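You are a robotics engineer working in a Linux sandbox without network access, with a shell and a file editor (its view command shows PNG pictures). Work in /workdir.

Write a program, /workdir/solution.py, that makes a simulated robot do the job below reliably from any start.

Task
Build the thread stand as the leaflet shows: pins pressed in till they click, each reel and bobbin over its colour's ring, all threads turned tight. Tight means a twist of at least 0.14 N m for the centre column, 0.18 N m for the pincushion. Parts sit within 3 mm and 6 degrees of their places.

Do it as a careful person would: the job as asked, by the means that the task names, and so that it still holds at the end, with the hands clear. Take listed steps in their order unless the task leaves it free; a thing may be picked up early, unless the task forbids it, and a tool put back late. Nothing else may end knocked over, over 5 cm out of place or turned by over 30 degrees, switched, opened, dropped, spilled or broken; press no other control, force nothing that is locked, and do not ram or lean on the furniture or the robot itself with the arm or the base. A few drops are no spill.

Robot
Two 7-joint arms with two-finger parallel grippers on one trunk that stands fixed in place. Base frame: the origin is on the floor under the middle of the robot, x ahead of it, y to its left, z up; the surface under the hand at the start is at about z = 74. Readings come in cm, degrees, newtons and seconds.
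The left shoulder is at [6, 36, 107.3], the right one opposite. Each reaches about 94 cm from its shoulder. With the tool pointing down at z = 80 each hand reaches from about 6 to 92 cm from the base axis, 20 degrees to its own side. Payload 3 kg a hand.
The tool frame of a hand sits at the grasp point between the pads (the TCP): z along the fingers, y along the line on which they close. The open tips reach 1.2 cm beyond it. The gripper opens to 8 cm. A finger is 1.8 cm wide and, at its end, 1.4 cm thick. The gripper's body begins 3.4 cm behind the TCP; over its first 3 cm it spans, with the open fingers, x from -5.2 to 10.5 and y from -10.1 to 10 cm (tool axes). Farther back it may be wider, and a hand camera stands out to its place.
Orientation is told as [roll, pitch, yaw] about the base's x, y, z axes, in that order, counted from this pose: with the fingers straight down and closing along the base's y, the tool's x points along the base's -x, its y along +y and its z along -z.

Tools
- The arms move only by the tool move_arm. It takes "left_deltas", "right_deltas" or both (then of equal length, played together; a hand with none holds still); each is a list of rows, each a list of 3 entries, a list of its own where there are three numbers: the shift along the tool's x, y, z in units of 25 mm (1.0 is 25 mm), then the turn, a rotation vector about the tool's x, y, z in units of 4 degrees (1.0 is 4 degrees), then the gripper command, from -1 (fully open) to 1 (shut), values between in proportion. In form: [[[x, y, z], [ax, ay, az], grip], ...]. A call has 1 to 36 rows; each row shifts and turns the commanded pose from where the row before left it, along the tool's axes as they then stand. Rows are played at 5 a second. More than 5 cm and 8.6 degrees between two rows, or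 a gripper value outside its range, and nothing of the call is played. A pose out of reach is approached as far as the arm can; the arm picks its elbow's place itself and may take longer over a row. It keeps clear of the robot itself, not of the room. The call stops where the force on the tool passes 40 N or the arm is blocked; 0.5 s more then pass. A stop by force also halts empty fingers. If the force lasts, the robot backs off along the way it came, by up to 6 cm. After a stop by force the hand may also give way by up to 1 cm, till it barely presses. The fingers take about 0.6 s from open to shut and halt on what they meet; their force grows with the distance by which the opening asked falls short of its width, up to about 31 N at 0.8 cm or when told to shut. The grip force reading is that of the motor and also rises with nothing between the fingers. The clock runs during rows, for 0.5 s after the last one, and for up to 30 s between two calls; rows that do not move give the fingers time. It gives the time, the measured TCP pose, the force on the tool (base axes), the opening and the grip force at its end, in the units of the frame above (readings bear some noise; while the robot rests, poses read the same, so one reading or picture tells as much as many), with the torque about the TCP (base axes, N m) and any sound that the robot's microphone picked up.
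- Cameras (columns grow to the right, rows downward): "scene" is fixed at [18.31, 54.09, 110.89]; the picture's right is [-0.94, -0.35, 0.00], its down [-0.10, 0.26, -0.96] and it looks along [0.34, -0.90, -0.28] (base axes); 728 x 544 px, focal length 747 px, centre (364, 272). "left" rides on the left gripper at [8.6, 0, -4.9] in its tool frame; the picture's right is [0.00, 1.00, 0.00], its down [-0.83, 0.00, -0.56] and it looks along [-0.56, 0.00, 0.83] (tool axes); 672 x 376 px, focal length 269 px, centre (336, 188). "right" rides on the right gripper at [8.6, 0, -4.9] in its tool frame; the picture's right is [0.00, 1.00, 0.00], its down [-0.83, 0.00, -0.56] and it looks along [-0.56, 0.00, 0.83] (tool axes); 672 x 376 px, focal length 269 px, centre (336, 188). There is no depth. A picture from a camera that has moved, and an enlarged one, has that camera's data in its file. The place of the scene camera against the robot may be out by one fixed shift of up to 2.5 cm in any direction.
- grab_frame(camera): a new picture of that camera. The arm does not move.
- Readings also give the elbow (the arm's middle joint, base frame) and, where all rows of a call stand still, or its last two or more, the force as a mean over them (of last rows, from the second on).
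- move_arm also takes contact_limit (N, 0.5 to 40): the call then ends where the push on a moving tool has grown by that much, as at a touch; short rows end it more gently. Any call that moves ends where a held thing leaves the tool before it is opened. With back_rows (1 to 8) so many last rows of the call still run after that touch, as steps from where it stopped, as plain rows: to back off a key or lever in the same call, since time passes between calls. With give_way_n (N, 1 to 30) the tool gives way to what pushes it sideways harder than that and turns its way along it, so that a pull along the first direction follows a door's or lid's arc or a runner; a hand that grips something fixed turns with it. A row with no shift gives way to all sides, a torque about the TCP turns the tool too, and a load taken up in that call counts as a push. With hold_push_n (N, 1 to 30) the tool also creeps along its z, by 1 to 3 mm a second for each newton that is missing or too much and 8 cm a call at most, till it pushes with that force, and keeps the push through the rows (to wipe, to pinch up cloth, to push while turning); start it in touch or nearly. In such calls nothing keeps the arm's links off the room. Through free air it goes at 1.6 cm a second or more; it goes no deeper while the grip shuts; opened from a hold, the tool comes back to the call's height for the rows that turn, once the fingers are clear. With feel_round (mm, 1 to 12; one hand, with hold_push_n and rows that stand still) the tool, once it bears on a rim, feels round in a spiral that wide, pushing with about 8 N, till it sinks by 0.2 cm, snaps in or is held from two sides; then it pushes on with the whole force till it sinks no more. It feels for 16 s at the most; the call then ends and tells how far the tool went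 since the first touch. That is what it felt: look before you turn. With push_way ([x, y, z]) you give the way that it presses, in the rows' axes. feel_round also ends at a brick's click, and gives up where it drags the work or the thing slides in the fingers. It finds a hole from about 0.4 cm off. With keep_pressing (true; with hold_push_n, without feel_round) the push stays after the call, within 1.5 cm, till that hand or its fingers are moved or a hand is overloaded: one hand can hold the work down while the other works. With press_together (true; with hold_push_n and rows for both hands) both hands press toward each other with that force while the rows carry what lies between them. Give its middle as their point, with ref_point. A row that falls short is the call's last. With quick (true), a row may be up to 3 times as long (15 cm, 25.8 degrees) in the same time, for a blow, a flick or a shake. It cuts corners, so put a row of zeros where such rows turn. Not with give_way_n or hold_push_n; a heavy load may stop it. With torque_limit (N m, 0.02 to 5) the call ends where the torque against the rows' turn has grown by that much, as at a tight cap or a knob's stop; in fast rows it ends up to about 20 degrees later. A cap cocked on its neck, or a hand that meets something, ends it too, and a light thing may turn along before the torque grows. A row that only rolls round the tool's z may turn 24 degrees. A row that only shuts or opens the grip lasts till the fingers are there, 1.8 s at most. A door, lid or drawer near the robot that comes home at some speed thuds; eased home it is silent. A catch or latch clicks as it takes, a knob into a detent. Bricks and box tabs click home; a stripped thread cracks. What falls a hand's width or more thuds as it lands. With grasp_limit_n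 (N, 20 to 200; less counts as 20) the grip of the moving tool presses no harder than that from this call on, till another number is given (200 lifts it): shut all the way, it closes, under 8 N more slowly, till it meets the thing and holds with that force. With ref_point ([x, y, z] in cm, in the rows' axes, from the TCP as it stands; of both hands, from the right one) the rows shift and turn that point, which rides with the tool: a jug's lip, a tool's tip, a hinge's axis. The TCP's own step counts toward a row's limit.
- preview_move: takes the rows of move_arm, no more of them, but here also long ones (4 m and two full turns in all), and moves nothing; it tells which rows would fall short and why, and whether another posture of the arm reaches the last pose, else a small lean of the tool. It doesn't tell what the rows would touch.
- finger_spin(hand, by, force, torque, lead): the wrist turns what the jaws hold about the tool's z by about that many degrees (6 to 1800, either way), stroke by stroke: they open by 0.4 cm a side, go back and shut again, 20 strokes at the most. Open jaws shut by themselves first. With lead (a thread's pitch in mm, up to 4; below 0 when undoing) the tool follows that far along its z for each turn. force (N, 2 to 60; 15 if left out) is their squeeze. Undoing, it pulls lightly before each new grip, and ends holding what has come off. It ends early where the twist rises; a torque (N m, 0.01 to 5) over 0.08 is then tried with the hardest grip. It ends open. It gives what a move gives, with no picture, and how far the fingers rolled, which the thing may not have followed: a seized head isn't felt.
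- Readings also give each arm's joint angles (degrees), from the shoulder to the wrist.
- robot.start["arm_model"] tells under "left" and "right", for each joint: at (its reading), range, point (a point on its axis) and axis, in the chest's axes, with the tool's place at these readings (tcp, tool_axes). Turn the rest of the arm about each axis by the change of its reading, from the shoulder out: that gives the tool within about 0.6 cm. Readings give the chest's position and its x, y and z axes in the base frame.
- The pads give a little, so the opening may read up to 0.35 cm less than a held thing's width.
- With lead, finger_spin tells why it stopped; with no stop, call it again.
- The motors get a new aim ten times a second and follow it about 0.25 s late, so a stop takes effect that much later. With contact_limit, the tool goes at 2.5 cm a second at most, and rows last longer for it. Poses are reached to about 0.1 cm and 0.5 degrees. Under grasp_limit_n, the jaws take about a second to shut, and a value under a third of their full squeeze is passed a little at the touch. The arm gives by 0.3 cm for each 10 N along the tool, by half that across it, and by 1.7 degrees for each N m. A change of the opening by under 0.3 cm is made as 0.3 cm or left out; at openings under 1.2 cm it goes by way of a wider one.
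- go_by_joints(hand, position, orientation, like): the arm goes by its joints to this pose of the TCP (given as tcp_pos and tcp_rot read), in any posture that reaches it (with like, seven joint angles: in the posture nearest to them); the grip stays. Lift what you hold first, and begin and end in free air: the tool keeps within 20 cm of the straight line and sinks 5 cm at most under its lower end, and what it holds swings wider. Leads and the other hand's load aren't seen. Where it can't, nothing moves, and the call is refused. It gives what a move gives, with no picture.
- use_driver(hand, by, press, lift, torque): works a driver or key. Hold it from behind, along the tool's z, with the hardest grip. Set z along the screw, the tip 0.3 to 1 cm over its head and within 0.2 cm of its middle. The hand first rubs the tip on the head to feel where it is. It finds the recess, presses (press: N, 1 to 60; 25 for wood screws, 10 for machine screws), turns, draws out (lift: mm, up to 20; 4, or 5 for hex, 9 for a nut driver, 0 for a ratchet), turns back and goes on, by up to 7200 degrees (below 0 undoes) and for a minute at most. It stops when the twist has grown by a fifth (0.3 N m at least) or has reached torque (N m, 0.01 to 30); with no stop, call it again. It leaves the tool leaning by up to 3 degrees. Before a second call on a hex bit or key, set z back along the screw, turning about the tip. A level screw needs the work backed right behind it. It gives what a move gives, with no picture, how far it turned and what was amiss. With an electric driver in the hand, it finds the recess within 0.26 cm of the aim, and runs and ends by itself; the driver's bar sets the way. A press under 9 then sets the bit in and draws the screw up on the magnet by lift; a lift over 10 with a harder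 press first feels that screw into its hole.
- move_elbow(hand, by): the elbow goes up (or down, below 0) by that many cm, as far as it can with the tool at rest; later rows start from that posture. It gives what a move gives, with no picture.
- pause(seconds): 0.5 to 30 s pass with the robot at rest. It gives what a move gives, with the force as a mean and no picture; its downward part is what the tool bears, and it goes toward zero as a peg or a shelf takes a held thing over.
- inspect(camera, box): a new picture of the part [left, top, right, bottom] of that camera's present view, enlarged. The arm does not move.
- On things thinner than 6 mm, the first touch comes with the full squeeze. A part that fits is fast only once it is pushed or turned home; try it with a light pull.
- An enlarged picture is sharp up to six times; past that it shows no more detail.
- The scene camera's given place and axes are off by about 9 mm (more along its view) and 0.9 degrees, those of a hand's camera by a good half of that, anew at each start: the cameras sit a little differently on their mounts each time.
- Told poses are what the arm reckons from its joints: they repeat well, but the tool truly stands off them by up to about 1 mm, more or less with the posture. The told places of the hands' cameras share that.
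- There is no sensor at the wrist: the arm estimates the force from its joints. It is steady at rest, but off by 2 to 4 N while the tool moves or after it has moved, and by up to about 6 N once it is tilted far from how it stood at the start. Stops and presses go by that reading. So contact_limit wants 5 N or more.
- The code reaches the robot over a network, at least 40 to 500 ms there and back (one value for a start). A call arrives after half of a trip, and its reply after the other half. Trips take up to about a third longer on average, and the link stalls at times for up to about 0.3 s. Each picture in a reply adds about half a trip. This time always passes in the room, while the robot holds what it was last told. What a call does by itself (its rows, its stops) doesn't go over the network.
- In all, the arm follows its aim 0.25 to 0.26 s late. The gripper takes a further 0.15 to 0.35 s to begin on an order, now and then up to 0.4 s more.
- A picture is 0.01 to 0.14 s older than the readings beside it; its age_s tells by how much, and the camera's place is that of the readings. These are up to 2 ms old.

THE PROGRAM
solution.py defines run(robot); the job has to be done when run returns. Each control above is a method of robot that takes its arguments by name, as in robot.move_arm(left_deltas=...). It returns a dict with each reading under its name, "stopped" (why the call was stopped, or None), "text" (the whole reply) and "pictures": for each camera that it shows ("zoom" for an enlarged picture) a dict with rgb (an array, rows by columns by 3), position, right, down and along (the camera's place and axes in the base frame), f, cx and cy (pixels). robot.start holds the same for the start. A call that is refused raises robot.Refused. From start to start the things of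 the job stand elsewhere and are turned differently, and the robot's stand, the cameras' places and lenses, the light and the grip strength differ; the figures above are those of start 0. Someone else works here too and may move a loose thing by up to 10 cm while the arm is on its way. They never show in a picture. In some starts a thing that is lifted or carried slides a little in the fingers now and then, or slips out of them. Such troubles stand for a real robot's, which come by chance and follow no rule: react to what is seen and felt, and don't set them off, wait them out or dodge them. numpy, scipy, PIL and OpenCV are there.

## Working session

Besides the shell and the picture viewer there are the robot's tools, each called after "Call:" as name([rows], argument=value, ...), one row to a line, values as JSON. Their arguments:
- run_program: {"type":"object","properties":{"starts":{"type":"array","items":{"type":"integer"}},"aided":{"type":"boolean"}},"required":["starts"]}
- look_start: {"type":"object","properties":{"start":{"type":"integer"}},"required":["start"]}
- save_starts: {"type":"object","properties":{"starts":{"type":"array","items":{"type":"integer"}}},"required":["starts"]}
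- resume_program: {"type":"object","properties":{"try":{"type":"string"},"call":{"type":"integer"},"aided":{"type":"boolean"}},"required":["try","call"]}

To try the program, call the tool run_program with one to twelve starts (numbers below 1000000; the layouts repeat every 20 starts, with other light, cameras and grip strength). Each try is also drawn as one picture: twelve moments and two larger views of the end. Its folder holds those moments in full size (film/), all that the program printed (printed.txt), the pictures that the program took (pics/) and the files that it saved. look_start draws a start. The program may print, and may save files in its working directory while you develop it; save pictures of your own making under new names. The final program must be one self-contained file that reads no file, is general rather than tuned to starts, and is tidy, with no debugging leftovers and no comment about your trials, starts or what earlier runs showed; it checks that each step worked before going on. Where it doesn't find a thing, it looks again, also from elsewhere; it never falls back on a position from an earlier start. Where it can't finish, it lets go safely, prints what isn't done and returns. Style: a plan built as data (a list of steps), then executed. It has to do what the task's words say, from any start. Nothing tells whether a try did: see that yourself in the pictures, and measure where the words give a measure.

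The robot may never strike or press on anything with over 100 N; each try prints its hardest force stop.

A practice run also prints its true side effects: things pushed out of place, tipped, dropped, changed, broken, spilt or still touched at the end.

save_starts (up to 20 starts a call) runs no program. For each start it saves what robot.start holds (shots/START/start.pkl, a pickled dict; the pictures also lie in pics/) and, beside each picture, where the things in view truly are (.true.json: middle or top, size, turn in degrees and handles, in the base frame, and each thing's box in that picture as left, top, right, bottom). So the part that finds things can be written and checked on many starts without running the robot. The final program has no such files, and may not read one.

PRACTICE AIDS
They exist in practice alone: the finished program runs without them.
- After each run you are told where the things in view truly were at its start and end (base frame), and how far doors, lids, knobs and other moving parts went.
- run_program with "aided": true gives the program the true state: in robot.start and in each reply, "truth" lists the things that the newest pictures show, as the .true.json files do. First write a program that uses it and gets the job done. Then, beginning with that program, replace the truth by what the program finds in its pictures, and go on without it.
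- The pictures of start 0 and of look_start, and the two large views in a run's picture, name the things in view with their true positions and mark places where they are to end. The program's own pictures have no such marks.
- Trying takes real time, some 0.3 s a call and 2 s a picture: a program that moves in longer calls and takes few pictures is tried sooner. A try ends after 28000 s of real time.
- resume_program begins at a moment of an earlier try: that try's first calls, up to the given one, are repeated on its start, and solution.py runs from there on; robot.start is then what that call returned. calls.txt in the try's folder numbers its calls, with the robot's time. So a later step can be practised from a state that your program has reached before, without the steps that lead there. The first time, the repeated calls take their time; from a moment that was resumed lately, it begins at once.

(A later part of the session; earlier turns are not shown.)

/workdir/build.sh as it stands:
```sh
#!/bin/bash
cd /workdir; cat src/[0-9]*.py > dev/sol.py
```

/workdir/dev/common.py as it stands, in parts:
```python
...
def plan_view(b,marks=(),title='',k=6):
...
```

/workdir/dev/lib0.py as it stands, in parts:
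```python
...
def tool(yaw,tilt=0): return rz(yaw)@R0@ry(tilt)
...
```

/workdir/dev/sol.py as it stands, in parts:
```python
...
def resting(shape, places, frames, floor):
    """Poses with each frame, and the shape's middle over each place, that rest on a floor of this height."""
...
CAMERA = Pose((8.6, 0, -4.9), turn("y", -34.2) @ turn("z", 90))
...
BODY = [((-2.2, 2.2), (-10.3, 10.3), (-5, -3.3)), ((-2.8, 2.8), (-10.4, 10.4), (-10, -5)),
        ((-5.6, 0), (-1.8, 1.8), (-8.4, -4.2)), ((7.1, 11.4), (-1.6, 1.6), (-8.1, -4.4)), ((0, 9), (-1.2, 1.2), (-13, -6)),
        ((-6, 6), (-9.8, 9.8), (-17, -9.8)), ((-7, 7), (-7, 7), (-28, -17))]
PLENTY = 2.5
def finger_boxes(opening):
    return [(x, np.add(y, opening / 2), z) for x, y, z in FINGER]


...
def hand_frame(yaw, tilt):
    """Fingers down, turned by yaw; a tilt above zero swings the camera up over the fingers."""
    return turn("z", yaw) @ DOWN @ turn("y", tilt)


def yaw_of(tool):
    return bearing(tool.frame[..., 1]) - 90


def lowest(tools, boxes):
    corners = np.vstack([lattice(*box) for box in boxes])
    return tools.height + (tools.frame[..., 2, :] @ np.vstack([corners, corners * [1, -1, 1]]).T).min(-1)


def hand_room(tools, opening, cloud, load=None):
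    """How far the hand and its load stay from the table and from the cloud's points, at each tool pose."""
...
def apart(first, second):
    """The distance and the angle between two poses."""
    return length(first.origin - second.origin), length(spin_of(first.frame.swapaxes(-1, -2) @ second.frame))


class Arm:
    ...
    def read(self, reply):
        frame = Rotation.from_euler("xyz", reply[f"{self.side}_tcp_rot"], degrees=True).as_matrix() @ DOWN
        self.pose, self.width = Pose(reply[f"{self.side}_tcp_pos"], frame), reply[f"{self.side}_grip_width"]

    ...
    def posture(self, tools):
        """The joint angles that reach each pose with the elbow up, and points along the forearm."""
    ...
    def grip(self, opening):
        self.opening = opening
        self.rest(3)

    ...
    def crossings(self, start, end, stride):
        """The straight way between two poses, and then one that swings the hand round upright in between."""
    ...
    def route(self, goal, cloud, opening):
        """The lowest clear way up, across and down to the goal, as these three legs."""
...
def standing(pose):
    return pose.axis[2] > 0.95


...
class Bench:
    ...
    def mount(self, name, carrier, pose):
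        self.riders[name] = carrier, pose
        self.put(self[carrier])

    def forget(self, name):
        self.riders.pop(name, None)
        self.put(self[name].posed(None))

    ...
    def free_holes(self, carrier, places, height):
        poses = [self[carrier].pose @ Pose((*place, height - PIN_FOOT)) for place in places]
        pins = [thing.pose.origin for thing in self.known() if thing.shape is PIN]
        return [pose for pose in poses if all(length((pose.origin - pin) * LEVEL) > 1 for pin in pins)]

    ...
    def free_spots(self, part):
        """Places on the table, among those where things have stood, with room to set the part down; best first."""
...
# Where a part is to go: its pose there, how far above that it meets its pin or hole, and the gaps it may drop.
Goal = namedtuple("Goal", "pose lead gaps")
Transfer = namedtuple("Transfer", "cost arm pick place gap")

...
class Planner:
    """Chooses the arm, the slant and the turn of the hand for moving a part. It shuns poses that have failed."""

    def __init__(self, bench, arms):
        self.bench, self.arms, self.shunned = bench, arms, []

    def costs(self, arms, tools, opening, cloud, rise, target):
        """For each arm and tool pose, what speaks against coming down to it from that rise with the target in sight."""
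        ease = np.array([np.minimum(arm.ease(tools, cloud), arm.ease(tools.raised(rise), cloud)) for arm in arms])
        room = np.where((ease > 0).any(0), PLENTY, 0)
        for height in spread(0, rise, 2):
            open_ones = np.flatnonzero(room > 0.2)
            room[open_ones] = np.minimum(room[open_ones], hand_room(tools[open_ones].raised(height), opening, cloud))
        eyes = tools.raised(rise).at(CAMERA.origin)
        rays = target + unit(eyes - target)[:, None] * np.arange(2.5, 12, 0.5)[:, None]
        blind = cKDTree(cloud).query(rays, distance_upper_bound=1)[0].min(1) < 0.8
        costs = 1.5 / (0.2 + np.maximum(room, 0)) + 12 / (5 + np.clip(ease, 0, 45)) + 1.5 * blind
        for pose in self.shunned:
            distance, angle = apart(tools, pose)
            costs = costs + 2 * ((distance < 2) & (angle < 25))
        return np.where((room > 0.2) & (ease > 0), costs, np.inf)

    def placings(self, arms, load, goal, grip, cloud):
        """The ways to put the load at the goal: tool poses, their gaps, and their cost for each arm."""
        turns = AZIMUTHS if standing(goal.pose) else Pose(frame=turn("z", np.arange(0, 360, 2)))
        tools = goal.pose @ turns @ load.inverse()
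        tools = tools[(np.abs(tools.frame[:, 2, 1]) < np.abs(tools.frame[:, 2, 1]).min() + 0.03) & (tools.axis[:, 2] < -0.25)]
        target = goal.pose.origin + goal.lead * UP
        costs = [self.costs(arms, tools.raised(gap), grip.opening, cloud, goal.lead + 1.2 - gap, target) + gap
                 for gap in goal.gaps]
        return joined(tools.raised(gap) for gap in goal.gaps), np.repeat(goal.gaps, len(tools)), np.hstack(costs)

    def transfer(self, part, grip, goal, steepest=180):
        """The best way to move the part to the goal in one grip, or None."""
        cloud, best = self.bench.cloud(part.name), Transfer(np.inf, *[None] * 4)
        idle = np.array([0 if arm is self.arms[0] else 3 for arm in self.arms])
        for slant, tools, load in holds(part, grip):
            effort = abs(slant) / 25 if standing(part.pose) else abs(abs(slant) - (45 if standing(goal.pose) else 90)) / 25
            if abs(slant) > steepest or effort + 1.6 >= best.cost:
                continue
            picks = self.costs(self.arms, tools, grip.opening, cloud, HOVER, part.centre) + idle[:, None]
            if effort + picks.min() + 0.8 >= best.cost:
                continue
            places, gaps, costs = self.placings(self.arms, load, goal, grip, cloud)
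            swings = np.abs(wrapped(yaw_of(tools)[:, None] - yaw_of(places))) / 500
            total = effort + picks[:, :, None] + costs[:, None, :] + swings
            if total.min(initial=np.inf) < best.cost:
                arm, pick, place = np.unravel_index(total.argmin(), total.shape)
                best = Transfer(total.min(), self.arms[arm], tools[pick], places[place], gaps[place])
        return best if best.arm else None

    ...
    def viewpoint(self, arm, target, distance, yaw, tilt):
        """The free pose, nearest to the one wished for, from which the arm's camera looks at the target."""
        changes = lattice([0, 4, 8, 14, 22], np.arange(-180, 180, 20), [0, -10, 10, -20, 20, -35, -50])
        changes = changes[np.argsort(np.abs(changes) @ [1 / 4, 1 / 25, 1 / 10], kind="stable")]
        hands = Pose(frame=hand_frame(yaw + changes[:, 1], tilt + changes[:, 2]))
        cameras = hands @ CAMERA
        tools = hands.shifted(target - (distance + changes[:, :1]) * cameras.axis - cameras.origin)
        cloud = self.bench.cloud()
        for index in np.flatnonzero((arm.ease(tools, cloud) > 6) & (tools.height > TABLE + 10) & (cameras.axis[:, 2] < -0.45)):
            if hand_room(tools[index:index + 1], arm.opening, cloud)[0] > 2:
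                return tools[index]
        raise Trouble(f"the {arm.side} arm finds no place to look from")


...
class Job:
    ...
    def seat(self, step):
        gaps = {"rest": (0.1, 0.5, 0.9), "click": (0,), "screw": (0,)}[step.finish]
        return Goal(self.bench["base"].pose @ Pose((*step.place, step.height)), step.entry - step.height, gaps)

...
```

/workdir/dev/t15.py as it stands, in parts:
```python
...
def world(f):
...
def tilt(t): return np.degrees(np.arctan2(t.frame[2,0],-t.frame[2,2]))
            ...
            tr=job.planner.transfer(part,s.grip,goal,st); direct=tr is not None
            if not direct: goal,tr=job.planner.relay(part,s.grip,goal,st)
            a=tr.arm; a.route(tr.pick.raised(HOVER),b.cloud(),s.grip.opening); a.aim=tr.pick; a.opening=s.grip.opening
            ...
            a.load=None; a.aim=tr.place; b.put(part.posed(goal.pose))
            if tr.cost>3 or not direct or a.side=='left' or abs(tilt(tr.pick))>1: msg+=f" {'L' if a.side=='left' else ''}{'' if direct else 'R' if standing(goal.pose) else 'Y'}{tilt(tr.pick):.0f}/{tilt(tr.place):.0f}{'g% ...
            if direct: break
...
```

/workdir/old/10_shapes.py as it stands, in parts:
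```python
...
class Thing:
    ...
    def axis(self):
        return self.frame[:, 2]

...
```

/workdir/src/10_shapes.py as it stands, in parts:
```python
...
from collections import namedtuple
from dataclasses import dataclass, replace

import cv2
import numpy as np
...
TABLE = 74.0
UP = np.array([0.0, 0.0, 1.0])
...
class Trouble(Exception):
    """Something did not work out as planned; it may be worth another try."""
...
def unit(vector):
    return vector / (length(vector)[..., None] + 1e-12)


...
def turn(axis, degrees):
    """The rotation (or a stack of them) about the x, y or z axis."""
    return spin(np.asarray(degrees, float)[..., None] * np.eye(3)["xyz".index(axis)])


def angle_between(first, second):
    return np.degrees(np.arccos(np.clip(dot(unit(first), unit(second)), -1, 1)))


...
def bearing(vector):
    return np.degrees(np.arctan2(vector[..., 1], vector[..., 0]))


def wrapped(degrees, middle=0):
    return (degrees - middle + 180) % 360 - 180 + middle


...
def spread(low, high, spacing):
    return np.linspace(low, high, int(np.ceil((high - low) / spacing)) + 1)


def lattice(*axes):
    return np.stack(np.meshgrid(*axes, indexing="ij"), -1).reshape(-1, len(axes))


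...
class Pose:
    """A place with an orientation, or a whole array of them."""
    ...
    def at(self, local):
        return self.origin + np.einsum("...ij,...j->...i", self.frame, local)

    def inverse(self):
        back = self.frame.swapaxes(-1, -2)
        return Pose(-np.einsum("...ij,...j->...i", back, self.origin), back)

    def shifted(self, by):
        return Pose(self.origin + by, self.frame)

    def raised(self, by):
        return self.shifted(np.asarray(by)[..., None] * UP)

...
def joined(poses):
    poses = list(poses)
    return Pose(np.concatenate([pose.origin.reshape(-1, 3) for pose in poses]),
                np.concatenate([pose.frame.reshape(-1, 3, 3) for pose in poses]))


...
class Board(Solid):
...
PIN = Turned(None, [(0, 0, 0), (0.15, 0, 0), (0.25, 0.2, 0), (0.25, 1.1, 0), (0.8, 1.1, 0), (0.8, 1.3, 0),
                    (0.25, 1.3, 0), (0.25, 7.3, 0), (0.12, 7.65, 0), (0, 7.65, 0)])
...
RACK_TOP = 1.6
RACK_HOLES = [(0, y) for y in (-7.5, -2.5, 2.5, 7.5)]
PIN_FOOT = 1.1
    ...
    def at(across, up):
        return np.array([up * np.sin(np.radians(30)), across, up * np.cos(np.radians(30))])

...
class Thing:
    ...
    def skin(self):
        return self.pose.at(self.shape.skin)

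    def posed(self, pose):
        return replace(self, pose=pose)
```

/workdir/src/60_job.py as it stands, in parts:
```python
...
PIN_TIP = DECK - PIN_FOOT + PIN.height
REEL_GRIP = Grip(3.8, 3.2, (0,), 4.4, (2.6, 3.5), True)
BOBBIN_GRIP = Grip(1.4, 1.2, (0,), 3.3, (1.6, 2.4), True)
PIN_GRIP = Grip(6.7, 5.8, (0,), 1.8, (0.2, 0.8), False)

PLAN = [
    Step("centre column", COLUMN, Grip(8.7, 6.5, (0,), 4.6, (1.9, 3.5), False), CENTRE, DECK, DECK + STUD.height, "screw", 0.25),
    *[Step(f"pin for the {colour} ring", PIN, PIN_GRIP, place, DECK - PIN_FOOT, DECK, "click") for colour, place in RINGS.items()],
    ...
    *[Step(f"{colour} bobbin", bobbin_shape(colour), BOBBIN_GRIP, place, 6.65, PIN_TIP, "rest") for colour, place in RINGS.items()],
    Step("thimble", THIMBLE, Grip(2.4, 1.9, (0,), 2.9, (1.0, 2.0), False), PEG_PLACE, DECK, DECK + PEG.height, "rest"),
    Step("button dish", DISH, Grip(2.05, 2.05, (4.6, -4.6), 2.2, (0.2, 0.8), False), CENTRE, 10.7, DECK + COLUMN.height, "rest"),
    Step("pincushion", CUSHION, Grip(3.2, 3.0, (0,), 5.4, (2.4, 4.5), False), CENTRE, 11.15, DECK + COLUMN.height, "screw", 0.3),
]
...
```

View /workdir/pics/a.png

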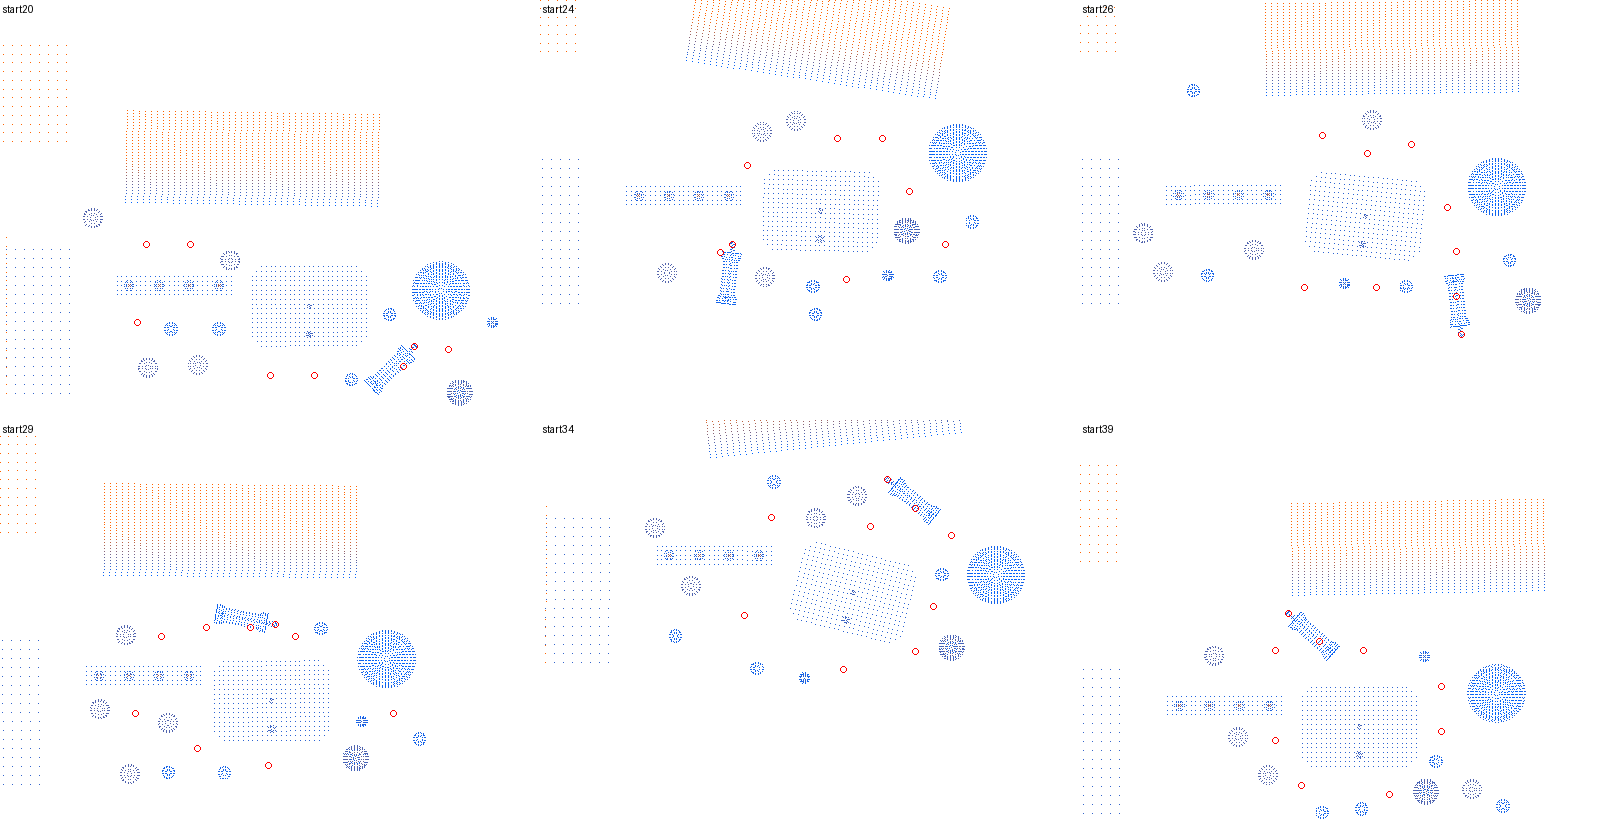

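```bash
cd /workdir && ls runs/010_start30/pics | head -5 && head -5 runs/010_start30/calls.txt && cat runs/010_start30/pics/*.json | head -c 600; cat > src/50_planner.py <<'E'
# ---------------------------------------------------------------- choosing grips

# Where the TCP goes on a part's axis when it stands, where it may go when it lies, how far beside
# the axis, the opening that clears the part, and the range of widths that tell it is held.
Grip = namedtuple("Grip", "top sides offsets opening widths reversible")

# Where a part is to go: its pose there, how far above that it meets its pin or hole, and the gaps it may drop.
Goal = namedtuple("Goal", "pose lead gaps")
Transfer = namedtuple("Transfer", "cost arm part goal pick place gap")

SLANTS = [0] + [sign * size for size in (12, 22, 32, 45, 55, 65, 78, 90, 105, 120, 135) for sign in (1, -1)]
AZIMUTHS = Pose(frame=turn("z", np.arange(0, 360, 10)))
HOVER = 4.0


def roll_of(tools):
    return np.abs(angle_between(tools.frame[..., 1], UP) - 90)


def holds(part, grip):
    """The ways to hold the part: how awkward, the hand's slant to its axis, the tool poses, and its pose in the tool."""
    pose, lean = part.pose, angle_between(part.pose.axis, UP)
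    ends = [Pose(pose.origin, turn("z", bearing(pose.axis)) @ turn("y", lean))]
    if grip.reversible and lean > 45:
        ends = ends[:int(lean < 135)] + [ends[0] @ Pose(part.shape.height * UP, turn("x", 180))]
    floor = part.skin[:, 2].min()
    for end in ends:
        if 20 < lean < 160:
            spots = [(0.3 * index + rise, height, rise) for index, height in enumerate(grip.sides) for rise in (0, 0.6)]
        else:
            spots = [(0, grip.top if standing(end) else part.shape.height - grip.top, 0)]
        for (effort, height, rise), offset, slant in product(spots, grip.offsets, SLANTS):
            tools = end @ AZIMUTHS @ Pose((0, offset, height), hand_frame(0, slant))
            level = tools[np.argmin(roll_of(tools) + tools.axis[:, 2])]
            level = level.raised(max(rise, floor + 0.17 - lowest(level, finger_boxes(grip.opening))))
            load = level.inverse() @ end
            tools = end @ AZIMUTHS @ load.inverse()
            tools = tools[(roll_of(tools) < 22) & (tools.axis[:, 2] < -0.6)]
            if len(tools) and hand_room(level[None], grip.opening, part.skin)[0] > 0.15:
                yield effort, slant, tools, load


class Planner:
    """Chooses the arm, the slant and the turn of the hand for moving a part. It shuns poses that have failed."""

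    def __init__(self, bench, arms):
        self.bench, self.arms, self.shunned = bench, arms, []

    def costs(self, tools, opening, cloud, rise, target):
        """For each arm and tool pose, what speaks against coming down to it from that rise with the target in sight."""
        cloud = cloud[cloud[:, 2] > lowest(tools, finger_boxes(opening) + BODY).min(initial=np.inf) - 0.1]
        ease = np.array([np.minimum(arm.ease(tools, cloud), arm.ease(tools.raised(rise), cloud)) for arm in self.arms])
        room = np.where((ease > 0).any(0), PLENTY, 0)
        for height in spread(0, rise, 2):
            open_ones = np.flatnonzero(room > 0.2)
            room[open_ones] = np.minimum(room[open_ones], hand_room(tools[open_ones].raised(height), opening, cloud))
        rays = target + unit(tools.raised(rise).at(CAMERA.origin) - target)[:, None] * np.arange(2.5, 12, 0.5)[:, None]
        blind = cKDTree(cloud).query(rays, distance_upper_bound=1)[0].min(1) < 0.8
        costs = 1.5 / (0.2 + np.maximum(room, 0)) + 8 / (5 + np.clip(ease, 0, 45)) + 1.2 * blind + roll_of(tools) / 12
        for pose in self.shunned:
            distance, angle = apart(tools, pose)
            costs = costs + 2 * ((distance < 2) & (angle < 25))
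        return np.where((room > 0.2) & (ease > 0), costs, np.inf)

    def placings(self, load, goal, grip, cloud):
        """The ways to put the load at the goal: tool poses, their gaps, and their cost for each arm."""
        tools = goal.pose @ AZIMUTHS @ load.inverse()
        tools = tools[(roll_of(tools) < 5) & (tools.axis[:, 2] < -0.25)]
        target = goal.pose.origin + goal.lead * UP
        costs = [self.costs(tools.raised(gap), grip.opening, cloud, goal.lead + 1.2 - gap, target) + 2 * gap for gap in goal.gaps]
        return joined(tools.raised(gap) for gap in goal.gaps), np.repeat(goal.gaps, len(tools)), np.hstack(costs)

    def picks(self, part, grip, *ignored):
        """The feasible holds on the part, each with its cost for each arm and tool pose."""
        cloud, idle = self.bench.cloud(part.name, *ignored), np.array([[0], [6]])
        picks = [(effort + idle + self.costs(tools, grip.opening, cloud, HOVER, part.centre), slant, tools, load)
                 for effort, slant, tools, load in holds(part, grip)]
        return [pick for pick in picks if pick[0].min() < np.inf]

    def transfer(self, part, grip, goal, steepest=180, picks=None):
        """The best way to move the part to the goal in one grip, or None."""
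        cloud, best = self.bench.cloud(part.name), None
        ideal = 90 if not standing(goal.pose) else 0 if standing(part.pose) else 45
        picks = [(costs + abs(abs(slant) - ideal) / 20 + (slant != ideal == 0), tools, load)
                 for costs, slant, tools, load in (self.picks(part, grip) if picks is None else picks) if abs(slant) <= steepest]
        for pick_costs, tools, load in sorted(picks, key=lambda pick: pick[0].min()):
            if best and pick_costs.min() + 0.8 > best.cost:
                break
            places, gaps, place_costs = self.placings(load, goal, grip, cloud)
            swings = np.abs(wrapped(yaw_of(tools)[:, None] - yaw_of(places))) / 500
            total = pick_costs[:, :, None] + place_costs[:, None, :] + swings
            if total.min(initial=np.inf) < (best.cost if best else np.inf):
                arm, pick, place = np.unravel_index(total.argmin(), total.shape)
                best = Transfer(total.min(), self.arms[arm], part, goal, tools[pick], places[place], gaps[place])
        return best

    def relay(self, part, grip, goal, steepest):
        """The transfer to a stop on the way, for a part that can't go to its goal in one grip; or None."""
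        spots, picks = self.bench.free_spots(part), self.picks(part, grip)
        if part.shape is PIN:
            uprights = [Goal(hole, PIN_FOOT, (0.1,)) for hole in self.bench.free_holes("rack", RACK_HOLES, RACK_TOP)]
        else:
            uprights = [Goal(Pose(spot), 0, (0, 0.25)) for spot in spots]
        cloud = cKDTree(self.bench.cloud(part.name)[:, :2])
        beds = [resting(part.shape, spot[None, :2], turn("z", heading) @ turn("y", 90), TABLE)[0]
                for spot in spots for heading in (0, 50, -50, 100) if not standing(part.pose)]
        stops = uprights + [Goal(bed, 0, (0.1, 0.5)) for bed in beds if cloud.query(bed.at(part.shape.skin)[:, :2])[0].min() > 1.5]
        best, best_cost, patience = None, np.inf, 6
        for stop in stops:
            first, there = self.transfer(part, grip, stop, picks=picks), part.posed(stop.pose)
            if first and first.cost + 2 < best_cost:
                onward = [(goal, steepest)] if standing(stop.pose) else [(upright, 180) for upright in uprights[:3]]
                again = self.picks(there, grip)
                costs = [second.cost for way_on in onward if (second := self.transfer(there, grip, *way_on, again))]
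                cost = first.cost + min(costs, default=np.inf) + 3 * (not standing(stop.pose))
                best, best_cost = (first, cost) if cost < best_cost else (best, best_cost)
            patience -= best is not None
            if best_cost < 6.5 or (best_cost < 12 and patience < 0):
                break
        return best

    def viewpoint(self, arm, target, distance, yaw, tilt):
        """The free pose, nearest to the one wished for, from which the arm's camera looks at the target."""
        changes = lattice([0, 4, 8, 14, 22], np.arange(-180, 180, 20), [0, -10, 10, -20, 20, -35, -50])
        changes = changes[np.argsort(np.abs(changes) @ [1 / 4, 1 / 25, 1 / 10], kind="stable")]
        hands = Pose(frame=hand_frame(yaw + changes[:, 1], tilt + changes[:, 2]))
        cameras = hands @ CAMERA
        tools = hands.shifted(target - (distance + changes[:, :1]) * cameras.axis - cameras.origin)
        cloud = self.bench.cloud()
        for index in np.flatnonzero((arm.ease(tools, cloud) > 6) & (tools.height > TABLE + 10) & (cameras.axis[:, 2] < -0.45)):
            if hand_room(tools[index:index + 1], arm.opening, cloud)[0] > 2:
                return tools[index]
        raise Trouble(f"the {arm.side} arm finds no place to look from")
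E
python - <<'E'
import re
s=open('/workdir/src/60_job.py').read()
s=s.replace('Grip(3.8, 3.2,','Grip(3.8, (3.2, 2.1),').replace('Grip(1.4, 1.2,','Grip(1.4, (1.2, 0.6),').replace('Grip(6.7, 5.8,','Grip(6.7, (4.5, 3.0, 6.0),').replace('Grip(8.7, 6.5, (0,), 4.6','Grip(8.7, (5.8, 4.3, 2.8), (0,), 4.4').replace('Grip(2.4, 1.9,','Grip(2.4, (1.9, 1.2),').replace('Grip(2.05, 2.05,','Grip(2.05, (2.05,),').replace('Grip(3.2, 3.0,','Grip(3.2, (3.0,),')
open('/workdir/src/60_job.py','w').write(s)
s=open('/workdir/src/10_shapes.py').read()
s=s.replace('from dataclasses import dataclass, replace\n','from dataclasses import dataclass, replace\nfrom itertools import product\n')
open('/workdir/src/10_shapes.py','w').write(s)
s=open('/workdir/dev/t15.py').read()
s=s.replace("if not direct: goal,tr=job.planner.relay(part,s.grip,goal,st)","if not direct: tr=job.planner.relay(part,s.grip,goal,st)\n            if tr is None: raise Trouble('nogrip')\n            goal=tr.goal")
s=s.replace("{tilt(tr.pick):.0f}/","{tilt(tr.pick):.0f}{'r%.0f'%roll_of(tr.pick) if roll_of(tr.pick)>2 else ''}/").replace("tr.cost>3 or","tr.cost>4 or")
open('/workdir/dev/t15.py','w').write(s)
E
./build.sh; export OMP_NUM_THREADS=1; cd dev; (python t15.py 20 21 22 23 24 25 26 27 28 29 > /tmp/a1.txt 2>&1 &  python t15.py 30 31 32 33 34 35 36 37 38 39 > /tmp/a2.txt 2>&1; wait); cat /tmp/a1.txt /tmp/a2.txt
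```

```text
000_left.json
000_left.png
000_right.json
000_right.png
000_scene.json
1 3.3 s move_arm
2 5.3 s move_arm
3 5.5 s grab_frame
4 8.8 s move_arm
5 9.1 s grab_frame
{"position": [50.55, 3.5, 106.35], "right": [0.0012, 1.0, -0.0002], "down": [0.8278, -0.0009, 0.561], "along": [0.561, -0.0009, -0.8278], "f": 268.8, "cx": 336.0, "cy": 188.0, "age_s": 0.081}{"position": [34.95, -33.67, 105.3], "right": [0.0003, 1.0, -0.0004], "down": [0.8287, -0.0001, 0.5597], "along": [0.5597, -0.0005, -0.8287], "f": 268.8, "cx": 336.0, "cy": 188.0, "age_s": 0.083}{"position": [-1.18, -77.2, 124.57], "right": [0.7129, -0.7013, 0.0], "down": [-0.3355, -0.3411, -0.8781], "along": [0.6158, 0.626, -0.4784], "f": 747.3, "cx": 364.0, "cy": 272.0, "age_s": 0.09}{"position": [38.05,start20 | cco Y-12r10/-12c7.0 R-25/65c5.5 | pri -12/-12c4.2 | gre 12/12c5.4 | rre 12/12c4.7 | gbo 22/22c5.4 | bbo 22/22c7.4 | ybo 22/22c4.7 | rbo 12/12c4.2 | tth R12/12c3.7 L45/45c12.3 | ppi R22/22c4.5 L0/-0c7.8 101
start21 | cco R45/-45c3.6 | rre 32/32c5.6 | gbo 12/12c3.9 | tth 45/45c6.6 29
start22 | cco R45/-45c3.8 | pri 12/12c4.2 | gre 22/22c5.5 | yre 22/22c4.6 | rre 12/12c4.4 | gbo -12/-12c4.6 | bbo 22/22c5.3 | tth L32/32g0.5c13.9 | ppi R12/12c4.0 42
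start23 | cco R45/-45c3.9 | gre 12/12c4.4 | gbo 12/12c4.6 | tth 45/45c6.5 | ppi R12/12c3.4 35
start24 | cco FAIL nogrip | gbo 12/12c4.6 | bbo 12/12c4.1 | ybo 12/12c4.0 | tth L45/45c12.4 42
start25 | cco LR45/-45c9.8 | gbo 12/12c4.2 | bbo FAIL nogrip | rbo 12/12c4.2 | tth -22/-22g0.9c7.8 44
start26 | cco Y30/30c5.2 R-25/65c4.4 | gbo 12/12c5.4 | bbo 12/12c3.9 | ybo 32/32c5.6 | tth 32/32g0.9c10.3 | ppi R-12/-12c3.5 90
start27 | cco R45/-45c3.9 | bre 22/22c5.0 | rre 12/12c4.2 | gbo 12/12c3.9 | ybo 12/12c4.1 | rbo 12/12c4.7 | tth 32/32g0.5c8.1 | ppi R12/12c3.5 33
start28 | cco R45/-45c3.6 | gbo 12/12c4.1 | bbo 12/12c4.0 | tth R12/12c3.4 L45/45c12.3 | ppi R12/12c3.5 45
start29 | cco R-25r10/65c9.4 | gbo -12/-12c4.4 | bbo 22/22c5.0 | rbo 12/12c4.0 | tth R12/12c4.9 L45/45c12.3 | ppi FAIL the left arm finds no clear way 50
start30 | cco R-25/65c3.9 | yre 12/12c4.3 | gbo 12/12c4.2 | tth R0/-0c2.5 32/32g0.9c10.0 | ppi R-12/-12c3.7 43
start31 | cco R-25/65c4.6 | gre 12/12c5.2 | gbo 12/12c4.5 | tth 45/45g0.5c8.4 | ppi R-12/-12c3.5 42
start32 | cco R45/-45c3.5 | bbo 12/12c4.7 | tth 45/45c6.3 | ppi R12/12c3.4 34
start33 | cco R-25/65c3.6 | bbo 12/12c4.6 | tth R12/12c3.8 L45/45c12.3 44
start34 | cco Y-0/-0c2.8 R45/-45c3.7 | gre 22/22c4.9 | rbo 22/22c5.0 | tth 45/45g0.5c7.9 68
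start35 | cco R45/-45c4.6 | bbo 12/12c4.3 | ybo 12/12c3.9 | rbo 12/12c4.9 | tth 45/45c6.4 37
start36 | cco R45/-45c4.0 | gre -0/-0c4.7 | gbo 12/12c5.0 | bbo 22/22c4.5 | rbo 0/-0c4.6 | tth R0/-0c1.7 FAIL the left arm finds no clear way 44
start37 | cco Y30/30c5.9 R-25/65c4.3 | rre 12/12c4.6 | gbo 12/12c4.5 | bbo 12/12c4.8 | tth L45/45c12.3 83
start38 | cco R45/-45c3.9 | gbo 12/12c5.1 | ybo 0/-0c4.1 | tth 32/32g0.9c10.3 | ppi R-12/-12c3.6 33
start39 | cco Y-0r10/-0c4.9 R-25/65c3.9 | pri -12/-12c4.1 | gre -12/-12c5.1 | yre 12/12c4.4 | rre 32/32c5.7 | gbo 45/45c7.6 | bbo 32/32c5.1 | ybo 22/22c6.1 | rbo 12/12c5.0 | tth R0/-0c2.5 FAIL the left arm finds no clear way | ppi L0/-0c7.7 87
```

```bash
cd /workdir && export OMP_NUM_THREADS=1 && cat > dev/t18.py <<'E'
from t15 import *
np.set_printoptions(linewidth=250,suppress=True)
def at_step(n,name):
    f=glob.glob(f'/workdir/runs/0*start{n}/data.pkl')[0]
    job,D=world(f); b=job.bench
    for a in job.arms: a.aim=a.home
    for s in PLAN:
        if s.part==name: return job,b,s
        b.mount(s.part,'base',Pose((*s.place,s.height)))
if __name__=='__main__':
  job,b,s=at_step(int(sys.argv[1]),sys.argv[2]); part=b[s.part]; goal=job.seat(s); cloud=b.cloud(s.part); P=job.planner
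  plan_view(b,[part.centre],sys.argv[1],10).save('/workdir/pics/a.png')
  for eff,slant,tools,load in holds(part,s.grip):
    if abs(slant) in map(int,sys.argv[3:]):
        cl=cloud[cloud[:,2]>lowest(tools,finger_boxes(s.grip.opening)).min()-.1]
        print(eff,slant,'yaw',wrapped(yaw_of(tools)).round()); print(' ease',job.arms[0].ease(tools,cloud).round()); print(' room',hand_room(tools,s.grip.opening,cl).round(1)); print(' cost',P.costs(tools,s.grip.opening,cloud,4,part.centre).round(1))
        pl,gaps,c=P.placings(load,goal,s.grip,cloud); pl=pl[:36]; cl=cloud[cloud[:,2]>lowest(pl,finger_boxes(s.grip.opening)).min()-.1]
        print(' place yaw',wrapped(yaw_of(pl)).round()); print(' ease',job.arms[0].ease(pl,cloud).round()); print(' room',hand_room(pl,s.grip.opening,cl).round(1)); print(' cost',c[:,:36].round(1))
E
cd dev; python t18.py 21 'green bobbin' 0;  python t18.py 25 'blue bobbin' 0
```

```text
0 0 yaw [   0.   10.   20.   30.   40.   50.   60.   70.   80.   90.  100.  110.  120.  130.  140.  150.  160.  170. -180. -170. -160. -150. -140. -130. -120. -110. -100.  -90.  -80.  -70.  -60.  -50.  -40.  -30.  -20.  -10.]
 ease [ -4.  -4.  -4.  -4.  -4.  -4.  -4.  -4.  -4.  -4.  -4.  -4.  -4.  -4.  -4.  -4.  -4.  -4.  -4.  -4.  -4. -11. -21. -25. -15.  -5.  -4.  -4.  -4.  -4.  -4.  -4.  -4.  -4.  -4.  -4.]
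 room [ 2.5  2.5  2.5  2.5  2.5  2.5  2.5  2.4  0.7  0.5  0.8  0.6  0.2  0.4  0.5  0.2  0.9  1.6  0.  -0.2 -0.3  0.2 -0.5 -0.5  0.2  2.1  0.7  0.5  0.8  0.6  0.2  0.4  0.5  0.2  0.9  2.4]
 cost [[inf inf inf inf inf inf inf inf inf inf inf inf inf inf inf inf inf inf inf inf inf inf inf inf inf inf inf inf inf inf inf inf inf inf inf inf]
 [inf inf inf inf inf inf inf inf inf inf inf inf inf inf inf inf inf inf inf inf inf inf inf inf inf inf inf inf inf inf inf inf inf inf inf inf]]
 place yaw [  31.   41.   51.   61.   71.   81.   91.  101.  111.  121.  131.  141.  151.  161.  171. -179. -169. -159. -149. -139. -129. -119. -109.  -99.  -89.  -79.  -69.  -59.  -49.  -39.  -29.  -19.   -9.    1.   11.   21.]
 ease [ 29.  29.  29.  29.  29.  29.  29.  29.  29.  29.  29.  29.  29.  29.  29.  25.  15.   5.  -5. -15. -25. -21. -11.  -1.   9.  19.  29.  29.  29.  29.  29.  29.  29.  29.  29.  29.]
 room [ 1.5  1.4  0.8  0.8 -0.1 -0.8 -0.8 -0.8 -0.1  0.8  0.8  1.4  1.4  0.8  1.1  1.3  1.2  0.9  1.4  1.4  0.8  0.8 -0.1 -0.8 -0.8 -0.8 -0.1  0.8  0.8  1.4  1.4  0.5  0.2  0.2  0.2  0.6]
 cost [[1.3 1.3 1.9 2.  inf inf inf inf inf 2.  1.9 1.4 1.4 2.  1.6 1.5 1.7 2.4 inf inf inf inf inf inf inf inf inf 2.  1.9 1.4 1.4 2.7 inf inf inf 2.4]
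 [inf inf inf inf inf inf inf inf inf inf inf inf inf inf inf inf inf inf inf inf inf inf inf inf inf inf inf inf inf inf inf inf inf inf inf inf]]
0 0 yaw [   0.   10.   20.   30.   40.   50.   60.   70.   80.   90.  100.  110.  120.  130.  140.  150.  160.  170. -180. -170. -160. -150. -140. -130. -120. -110. -100.  -90.  -80.  -70.  -60.  -50.  -40.  -30.  -20.  -10.]
 ease [ 18.  18.  18.  18.  18.  18.  18.  18.  18.  18.  18.  18.  18.  18.  18.  18.  18.  18.  18.  18.  12.   2.  -8. -18. -28. -18.  -8.   2.  12.  18.  18.  18.  18.  18.  18.  18.]
 room [-1.4 -0.9 -0.1 -0.1 -0.1 -0.4 -0.7 -1.4 -2.3 -2.  -1.4 -1.1 -0.6 -0.4 -0.4 -1.  -1.4 -1.3 -1.3 -1.6 -1.3 -1.  -0.5 -0.4 -0.7 -1.4 -2.3 -2.  -1.4 -1.1 -0.6 -0.4 -0.3 -0.  -0.9 -1.6]
 cost [[inf inf inf inf inf inf inf inf inf inf inf inf inf inf inf inf inf inf inf inf inf inf inf inf inf inf inf inf inf inf inf inf inf inf inf inf]
 [inf inf inf inf inf inf inf inf inf inf inf inf inf inf inf inf inf inf inf inf inf inf inf inf inf inf inf inf inf inf inf inf inf inf inf inf]]
 place yaw [  92.  102.  112.  122.  132.  142.  152.  162.  172. -178. -168. -158. -148. -138. -128. -118. -108.  -98.  -88.  -78.  -68.  -58.  -48.  -38.  -28.  -18.   -8.    2.   12.   22.   32.   42.   52.   62.   72.   82.]
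 ease [ 10.  10.  10.  10.  10.  10.  10.  10.  10.  10.  10.  10.   5.  -5. -15. -25. -21. -11.  -1.   9.  10.  10.  10.  10.  10.  10.  10.  10.  10.  10.  10.  10.  10.  10.  10.  10.]
 room [ 1.5  0.5  0.2  0.2  0.2  0.5  1.4  1.4  0.8  0.8 -0.1 -0.8 -0.8 -0.8 -0.1  0.8  0.8  1.4  1.4  0.8  1.1  1.2  1.1  0.8  1.4  1.4  0.8  0.8 -0.1 -0.8 -0.8 -0.8 -0.1  0.8  0.8  1.4]
 cost [[1.6 2.9 inf inf inf 2.9 1.7 1.6 2.2 2.3 inf inf inf inf inf inf inf inf inf 2.3 1.9 1.8 1.9 2.2 1.7 1.6 2.2 2.3 inf inf inf inf inf 2.3 2.2 1.6]
 [1.3 2.6 inf inf inf 3.1 inf inf inf inf inf inf inf inf inf 2.  1.9 1.3 1.3 2.  1.6 1.5 1.6 1.9 1.3 1.3 1.9 2.  inf inf inf inf inf 2.  1.9 1.3]]
```

View /workdir/pics/a.png

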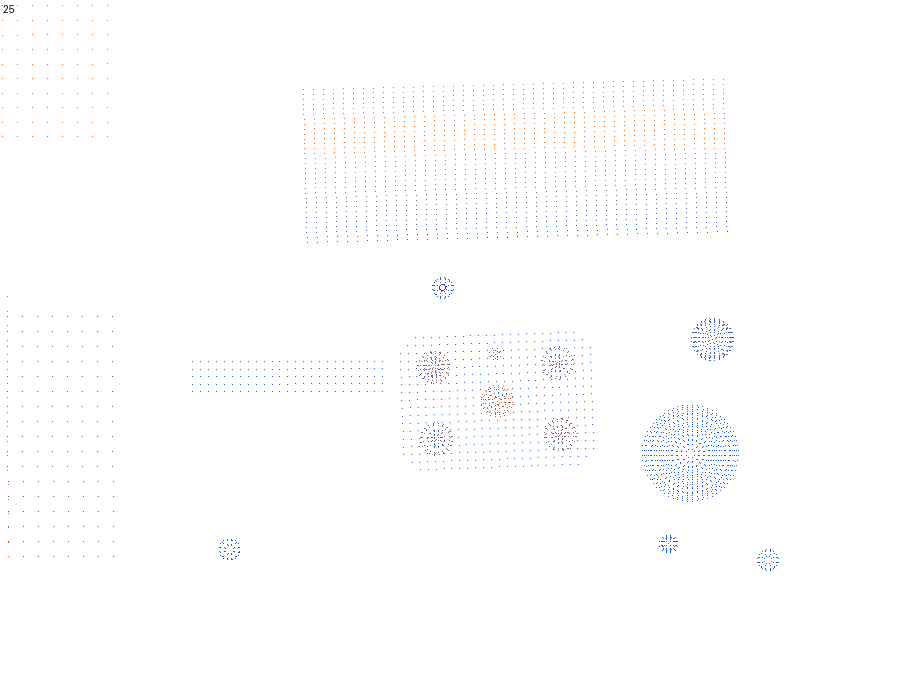

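```bash
cd /workdir && export OMP_NUM_THREADS=1 && cat > dev/t19.py <<'E'
from t18 import *
job,b,s=at_step(int(sys.argv[1]),sys.argv[2]); part=b[s.part]; goal=job.seat(s); P=job.planner; st=72 if s.finish=='rest' else 0
tr=P.transfer(part,s.grip,goal,st)
if not tr:
    tr=P.relay(part,s.grip,goal,st); part=part.posed(tr.goal.pose); b.put(part); tr=P.transfer(part,s.grip,goal,st)
a=tr.arm; print(a.side,tr.cost,tr.pick.origin,yaw_of(tr.pick),tilt(tr.pick),tr.place.origin,yaw_of(tr.place))
def dbg(goal,cloud,op):
  try: a.route(goal,cloud,op); print('ok'); return
  except Trouble: pass
  for h in (84,90,96,102,108):
    s_,e=(p.raised(max(0,h-p.height)) for p in (a.aim,goal))
    for fine in a.crossings(s_,e,1.4):
        j=a.posture(fine)[0]; m=np.minimum(j-a.limits[:,0],a.limits[:,1]-j)
        print(h,m.min(0).round(),a.ease(fine,cloud).min().round(),np.abs(np.diff(j,axis=0)).max().round(),hand_room(fine,op,cloud,a.load).min().round(1))
dbg(tr.pick.raised(HOVER),b.cloud(),s.grip.opening)
a.aim=tr.pick; a.load=part.posed(tr.pick.inverse()@part.pose); b.forget(s.part)
dbg(tr.place.raised(goal.lead+1.2-tr.gap),b.cloud(),s.grip.opening)
E
cd dev; python t19.py 36 thimble; python t19.py 39 thimble; python t19.py 29 pincushion
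```

```text
left 13.745467171337502 [ 67.87289559 -13.71959165  76.4       ] -239.99999999995038 44.999942701673724 [ 48.69635773 -26.55924312  78.7766736 ] -182.76213691088054
ok
84 [ 87.  10.  90. -10.  37.   2.  38.] -10.0 11.0 -0.8
84 [ 90.  38.  90.  41.  27.  -2. -27.] -27.0 356.0 -0.3
90 [ 87.  14.  90. -10.  50.   3.  33.] -10.0 13.0 1.5
90 [ 89.  46.  90.  51.  51.  -0. -27.] -27.0 356.0 2.5
96 [ 86.  19.  90. -10.  62.   5.  27.] -10.0 12.0 2.5
96 [ 89.  53.  90.  54.  65.   2. -27.] -27.0 357.0 2.5
102 [ 86.  23.  90. -10.  69.   7.  21.] -10.0 15.0 2.5
102 [ 89.  59.  90.  53.  69.   5. -27.] -27.0 357.0 2.5
108 [ 85.  28.  90. -10.  73.  11.  15.] -10.0 13.0 2.5
108 [ 88.  62.  90.  51.  73.  10. -27.] -27.0 357.0 2.5
left 12.537671728784973 [ 58.55647554 -10.51128116  76.4       ] 90.0 45.0 [ 41.17682298 -21.55485321  78.75771228] -180.00492900458232
ok
84 [ 84.  12.  90. -10.  48.  23.  51.] -10.0 11.0 -0.8
84 [ 86.  52.  90.  54.  50.  11. -23.] -23.0 8.0 -0.1
90 [ 83.  16.  90. -10.  54.  25.  45.] -10.0 13.0 1.3
90 [ 85.  58.  90.  53.  56.  15. -23.] -23.0 7.0 2.4
96 [ 83.  21.  90. -10.  60.  27.  38.] -10.0 13.0 2.5
96 [ 85.  65.  90.  53.  62.  20. -23.] -23.0 6.0 2.5
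102 [ 82.  25.  90. -10.  65.  30.  31.] -10.0 13.0 2.5
102 [ 84.  70.  90.  55.  66.  25. -23.] -23.0 6.0 2.5
108 [ 82.  30.  90. -10.  70.  26.  25.] -10.0 15.0 2.5
108 [ 84.  74.  90.  58.  71.  30. -23.] -23.0 5.0 2.5
left 7.6931733950093895 [ 40.64468051 -34.30191945  77.2       ] 49.99999999994358 7.366130835804339e-05 [ 50.18807061 -20.27190098  88.38177714] 50.4745046146235
ok
ok
```

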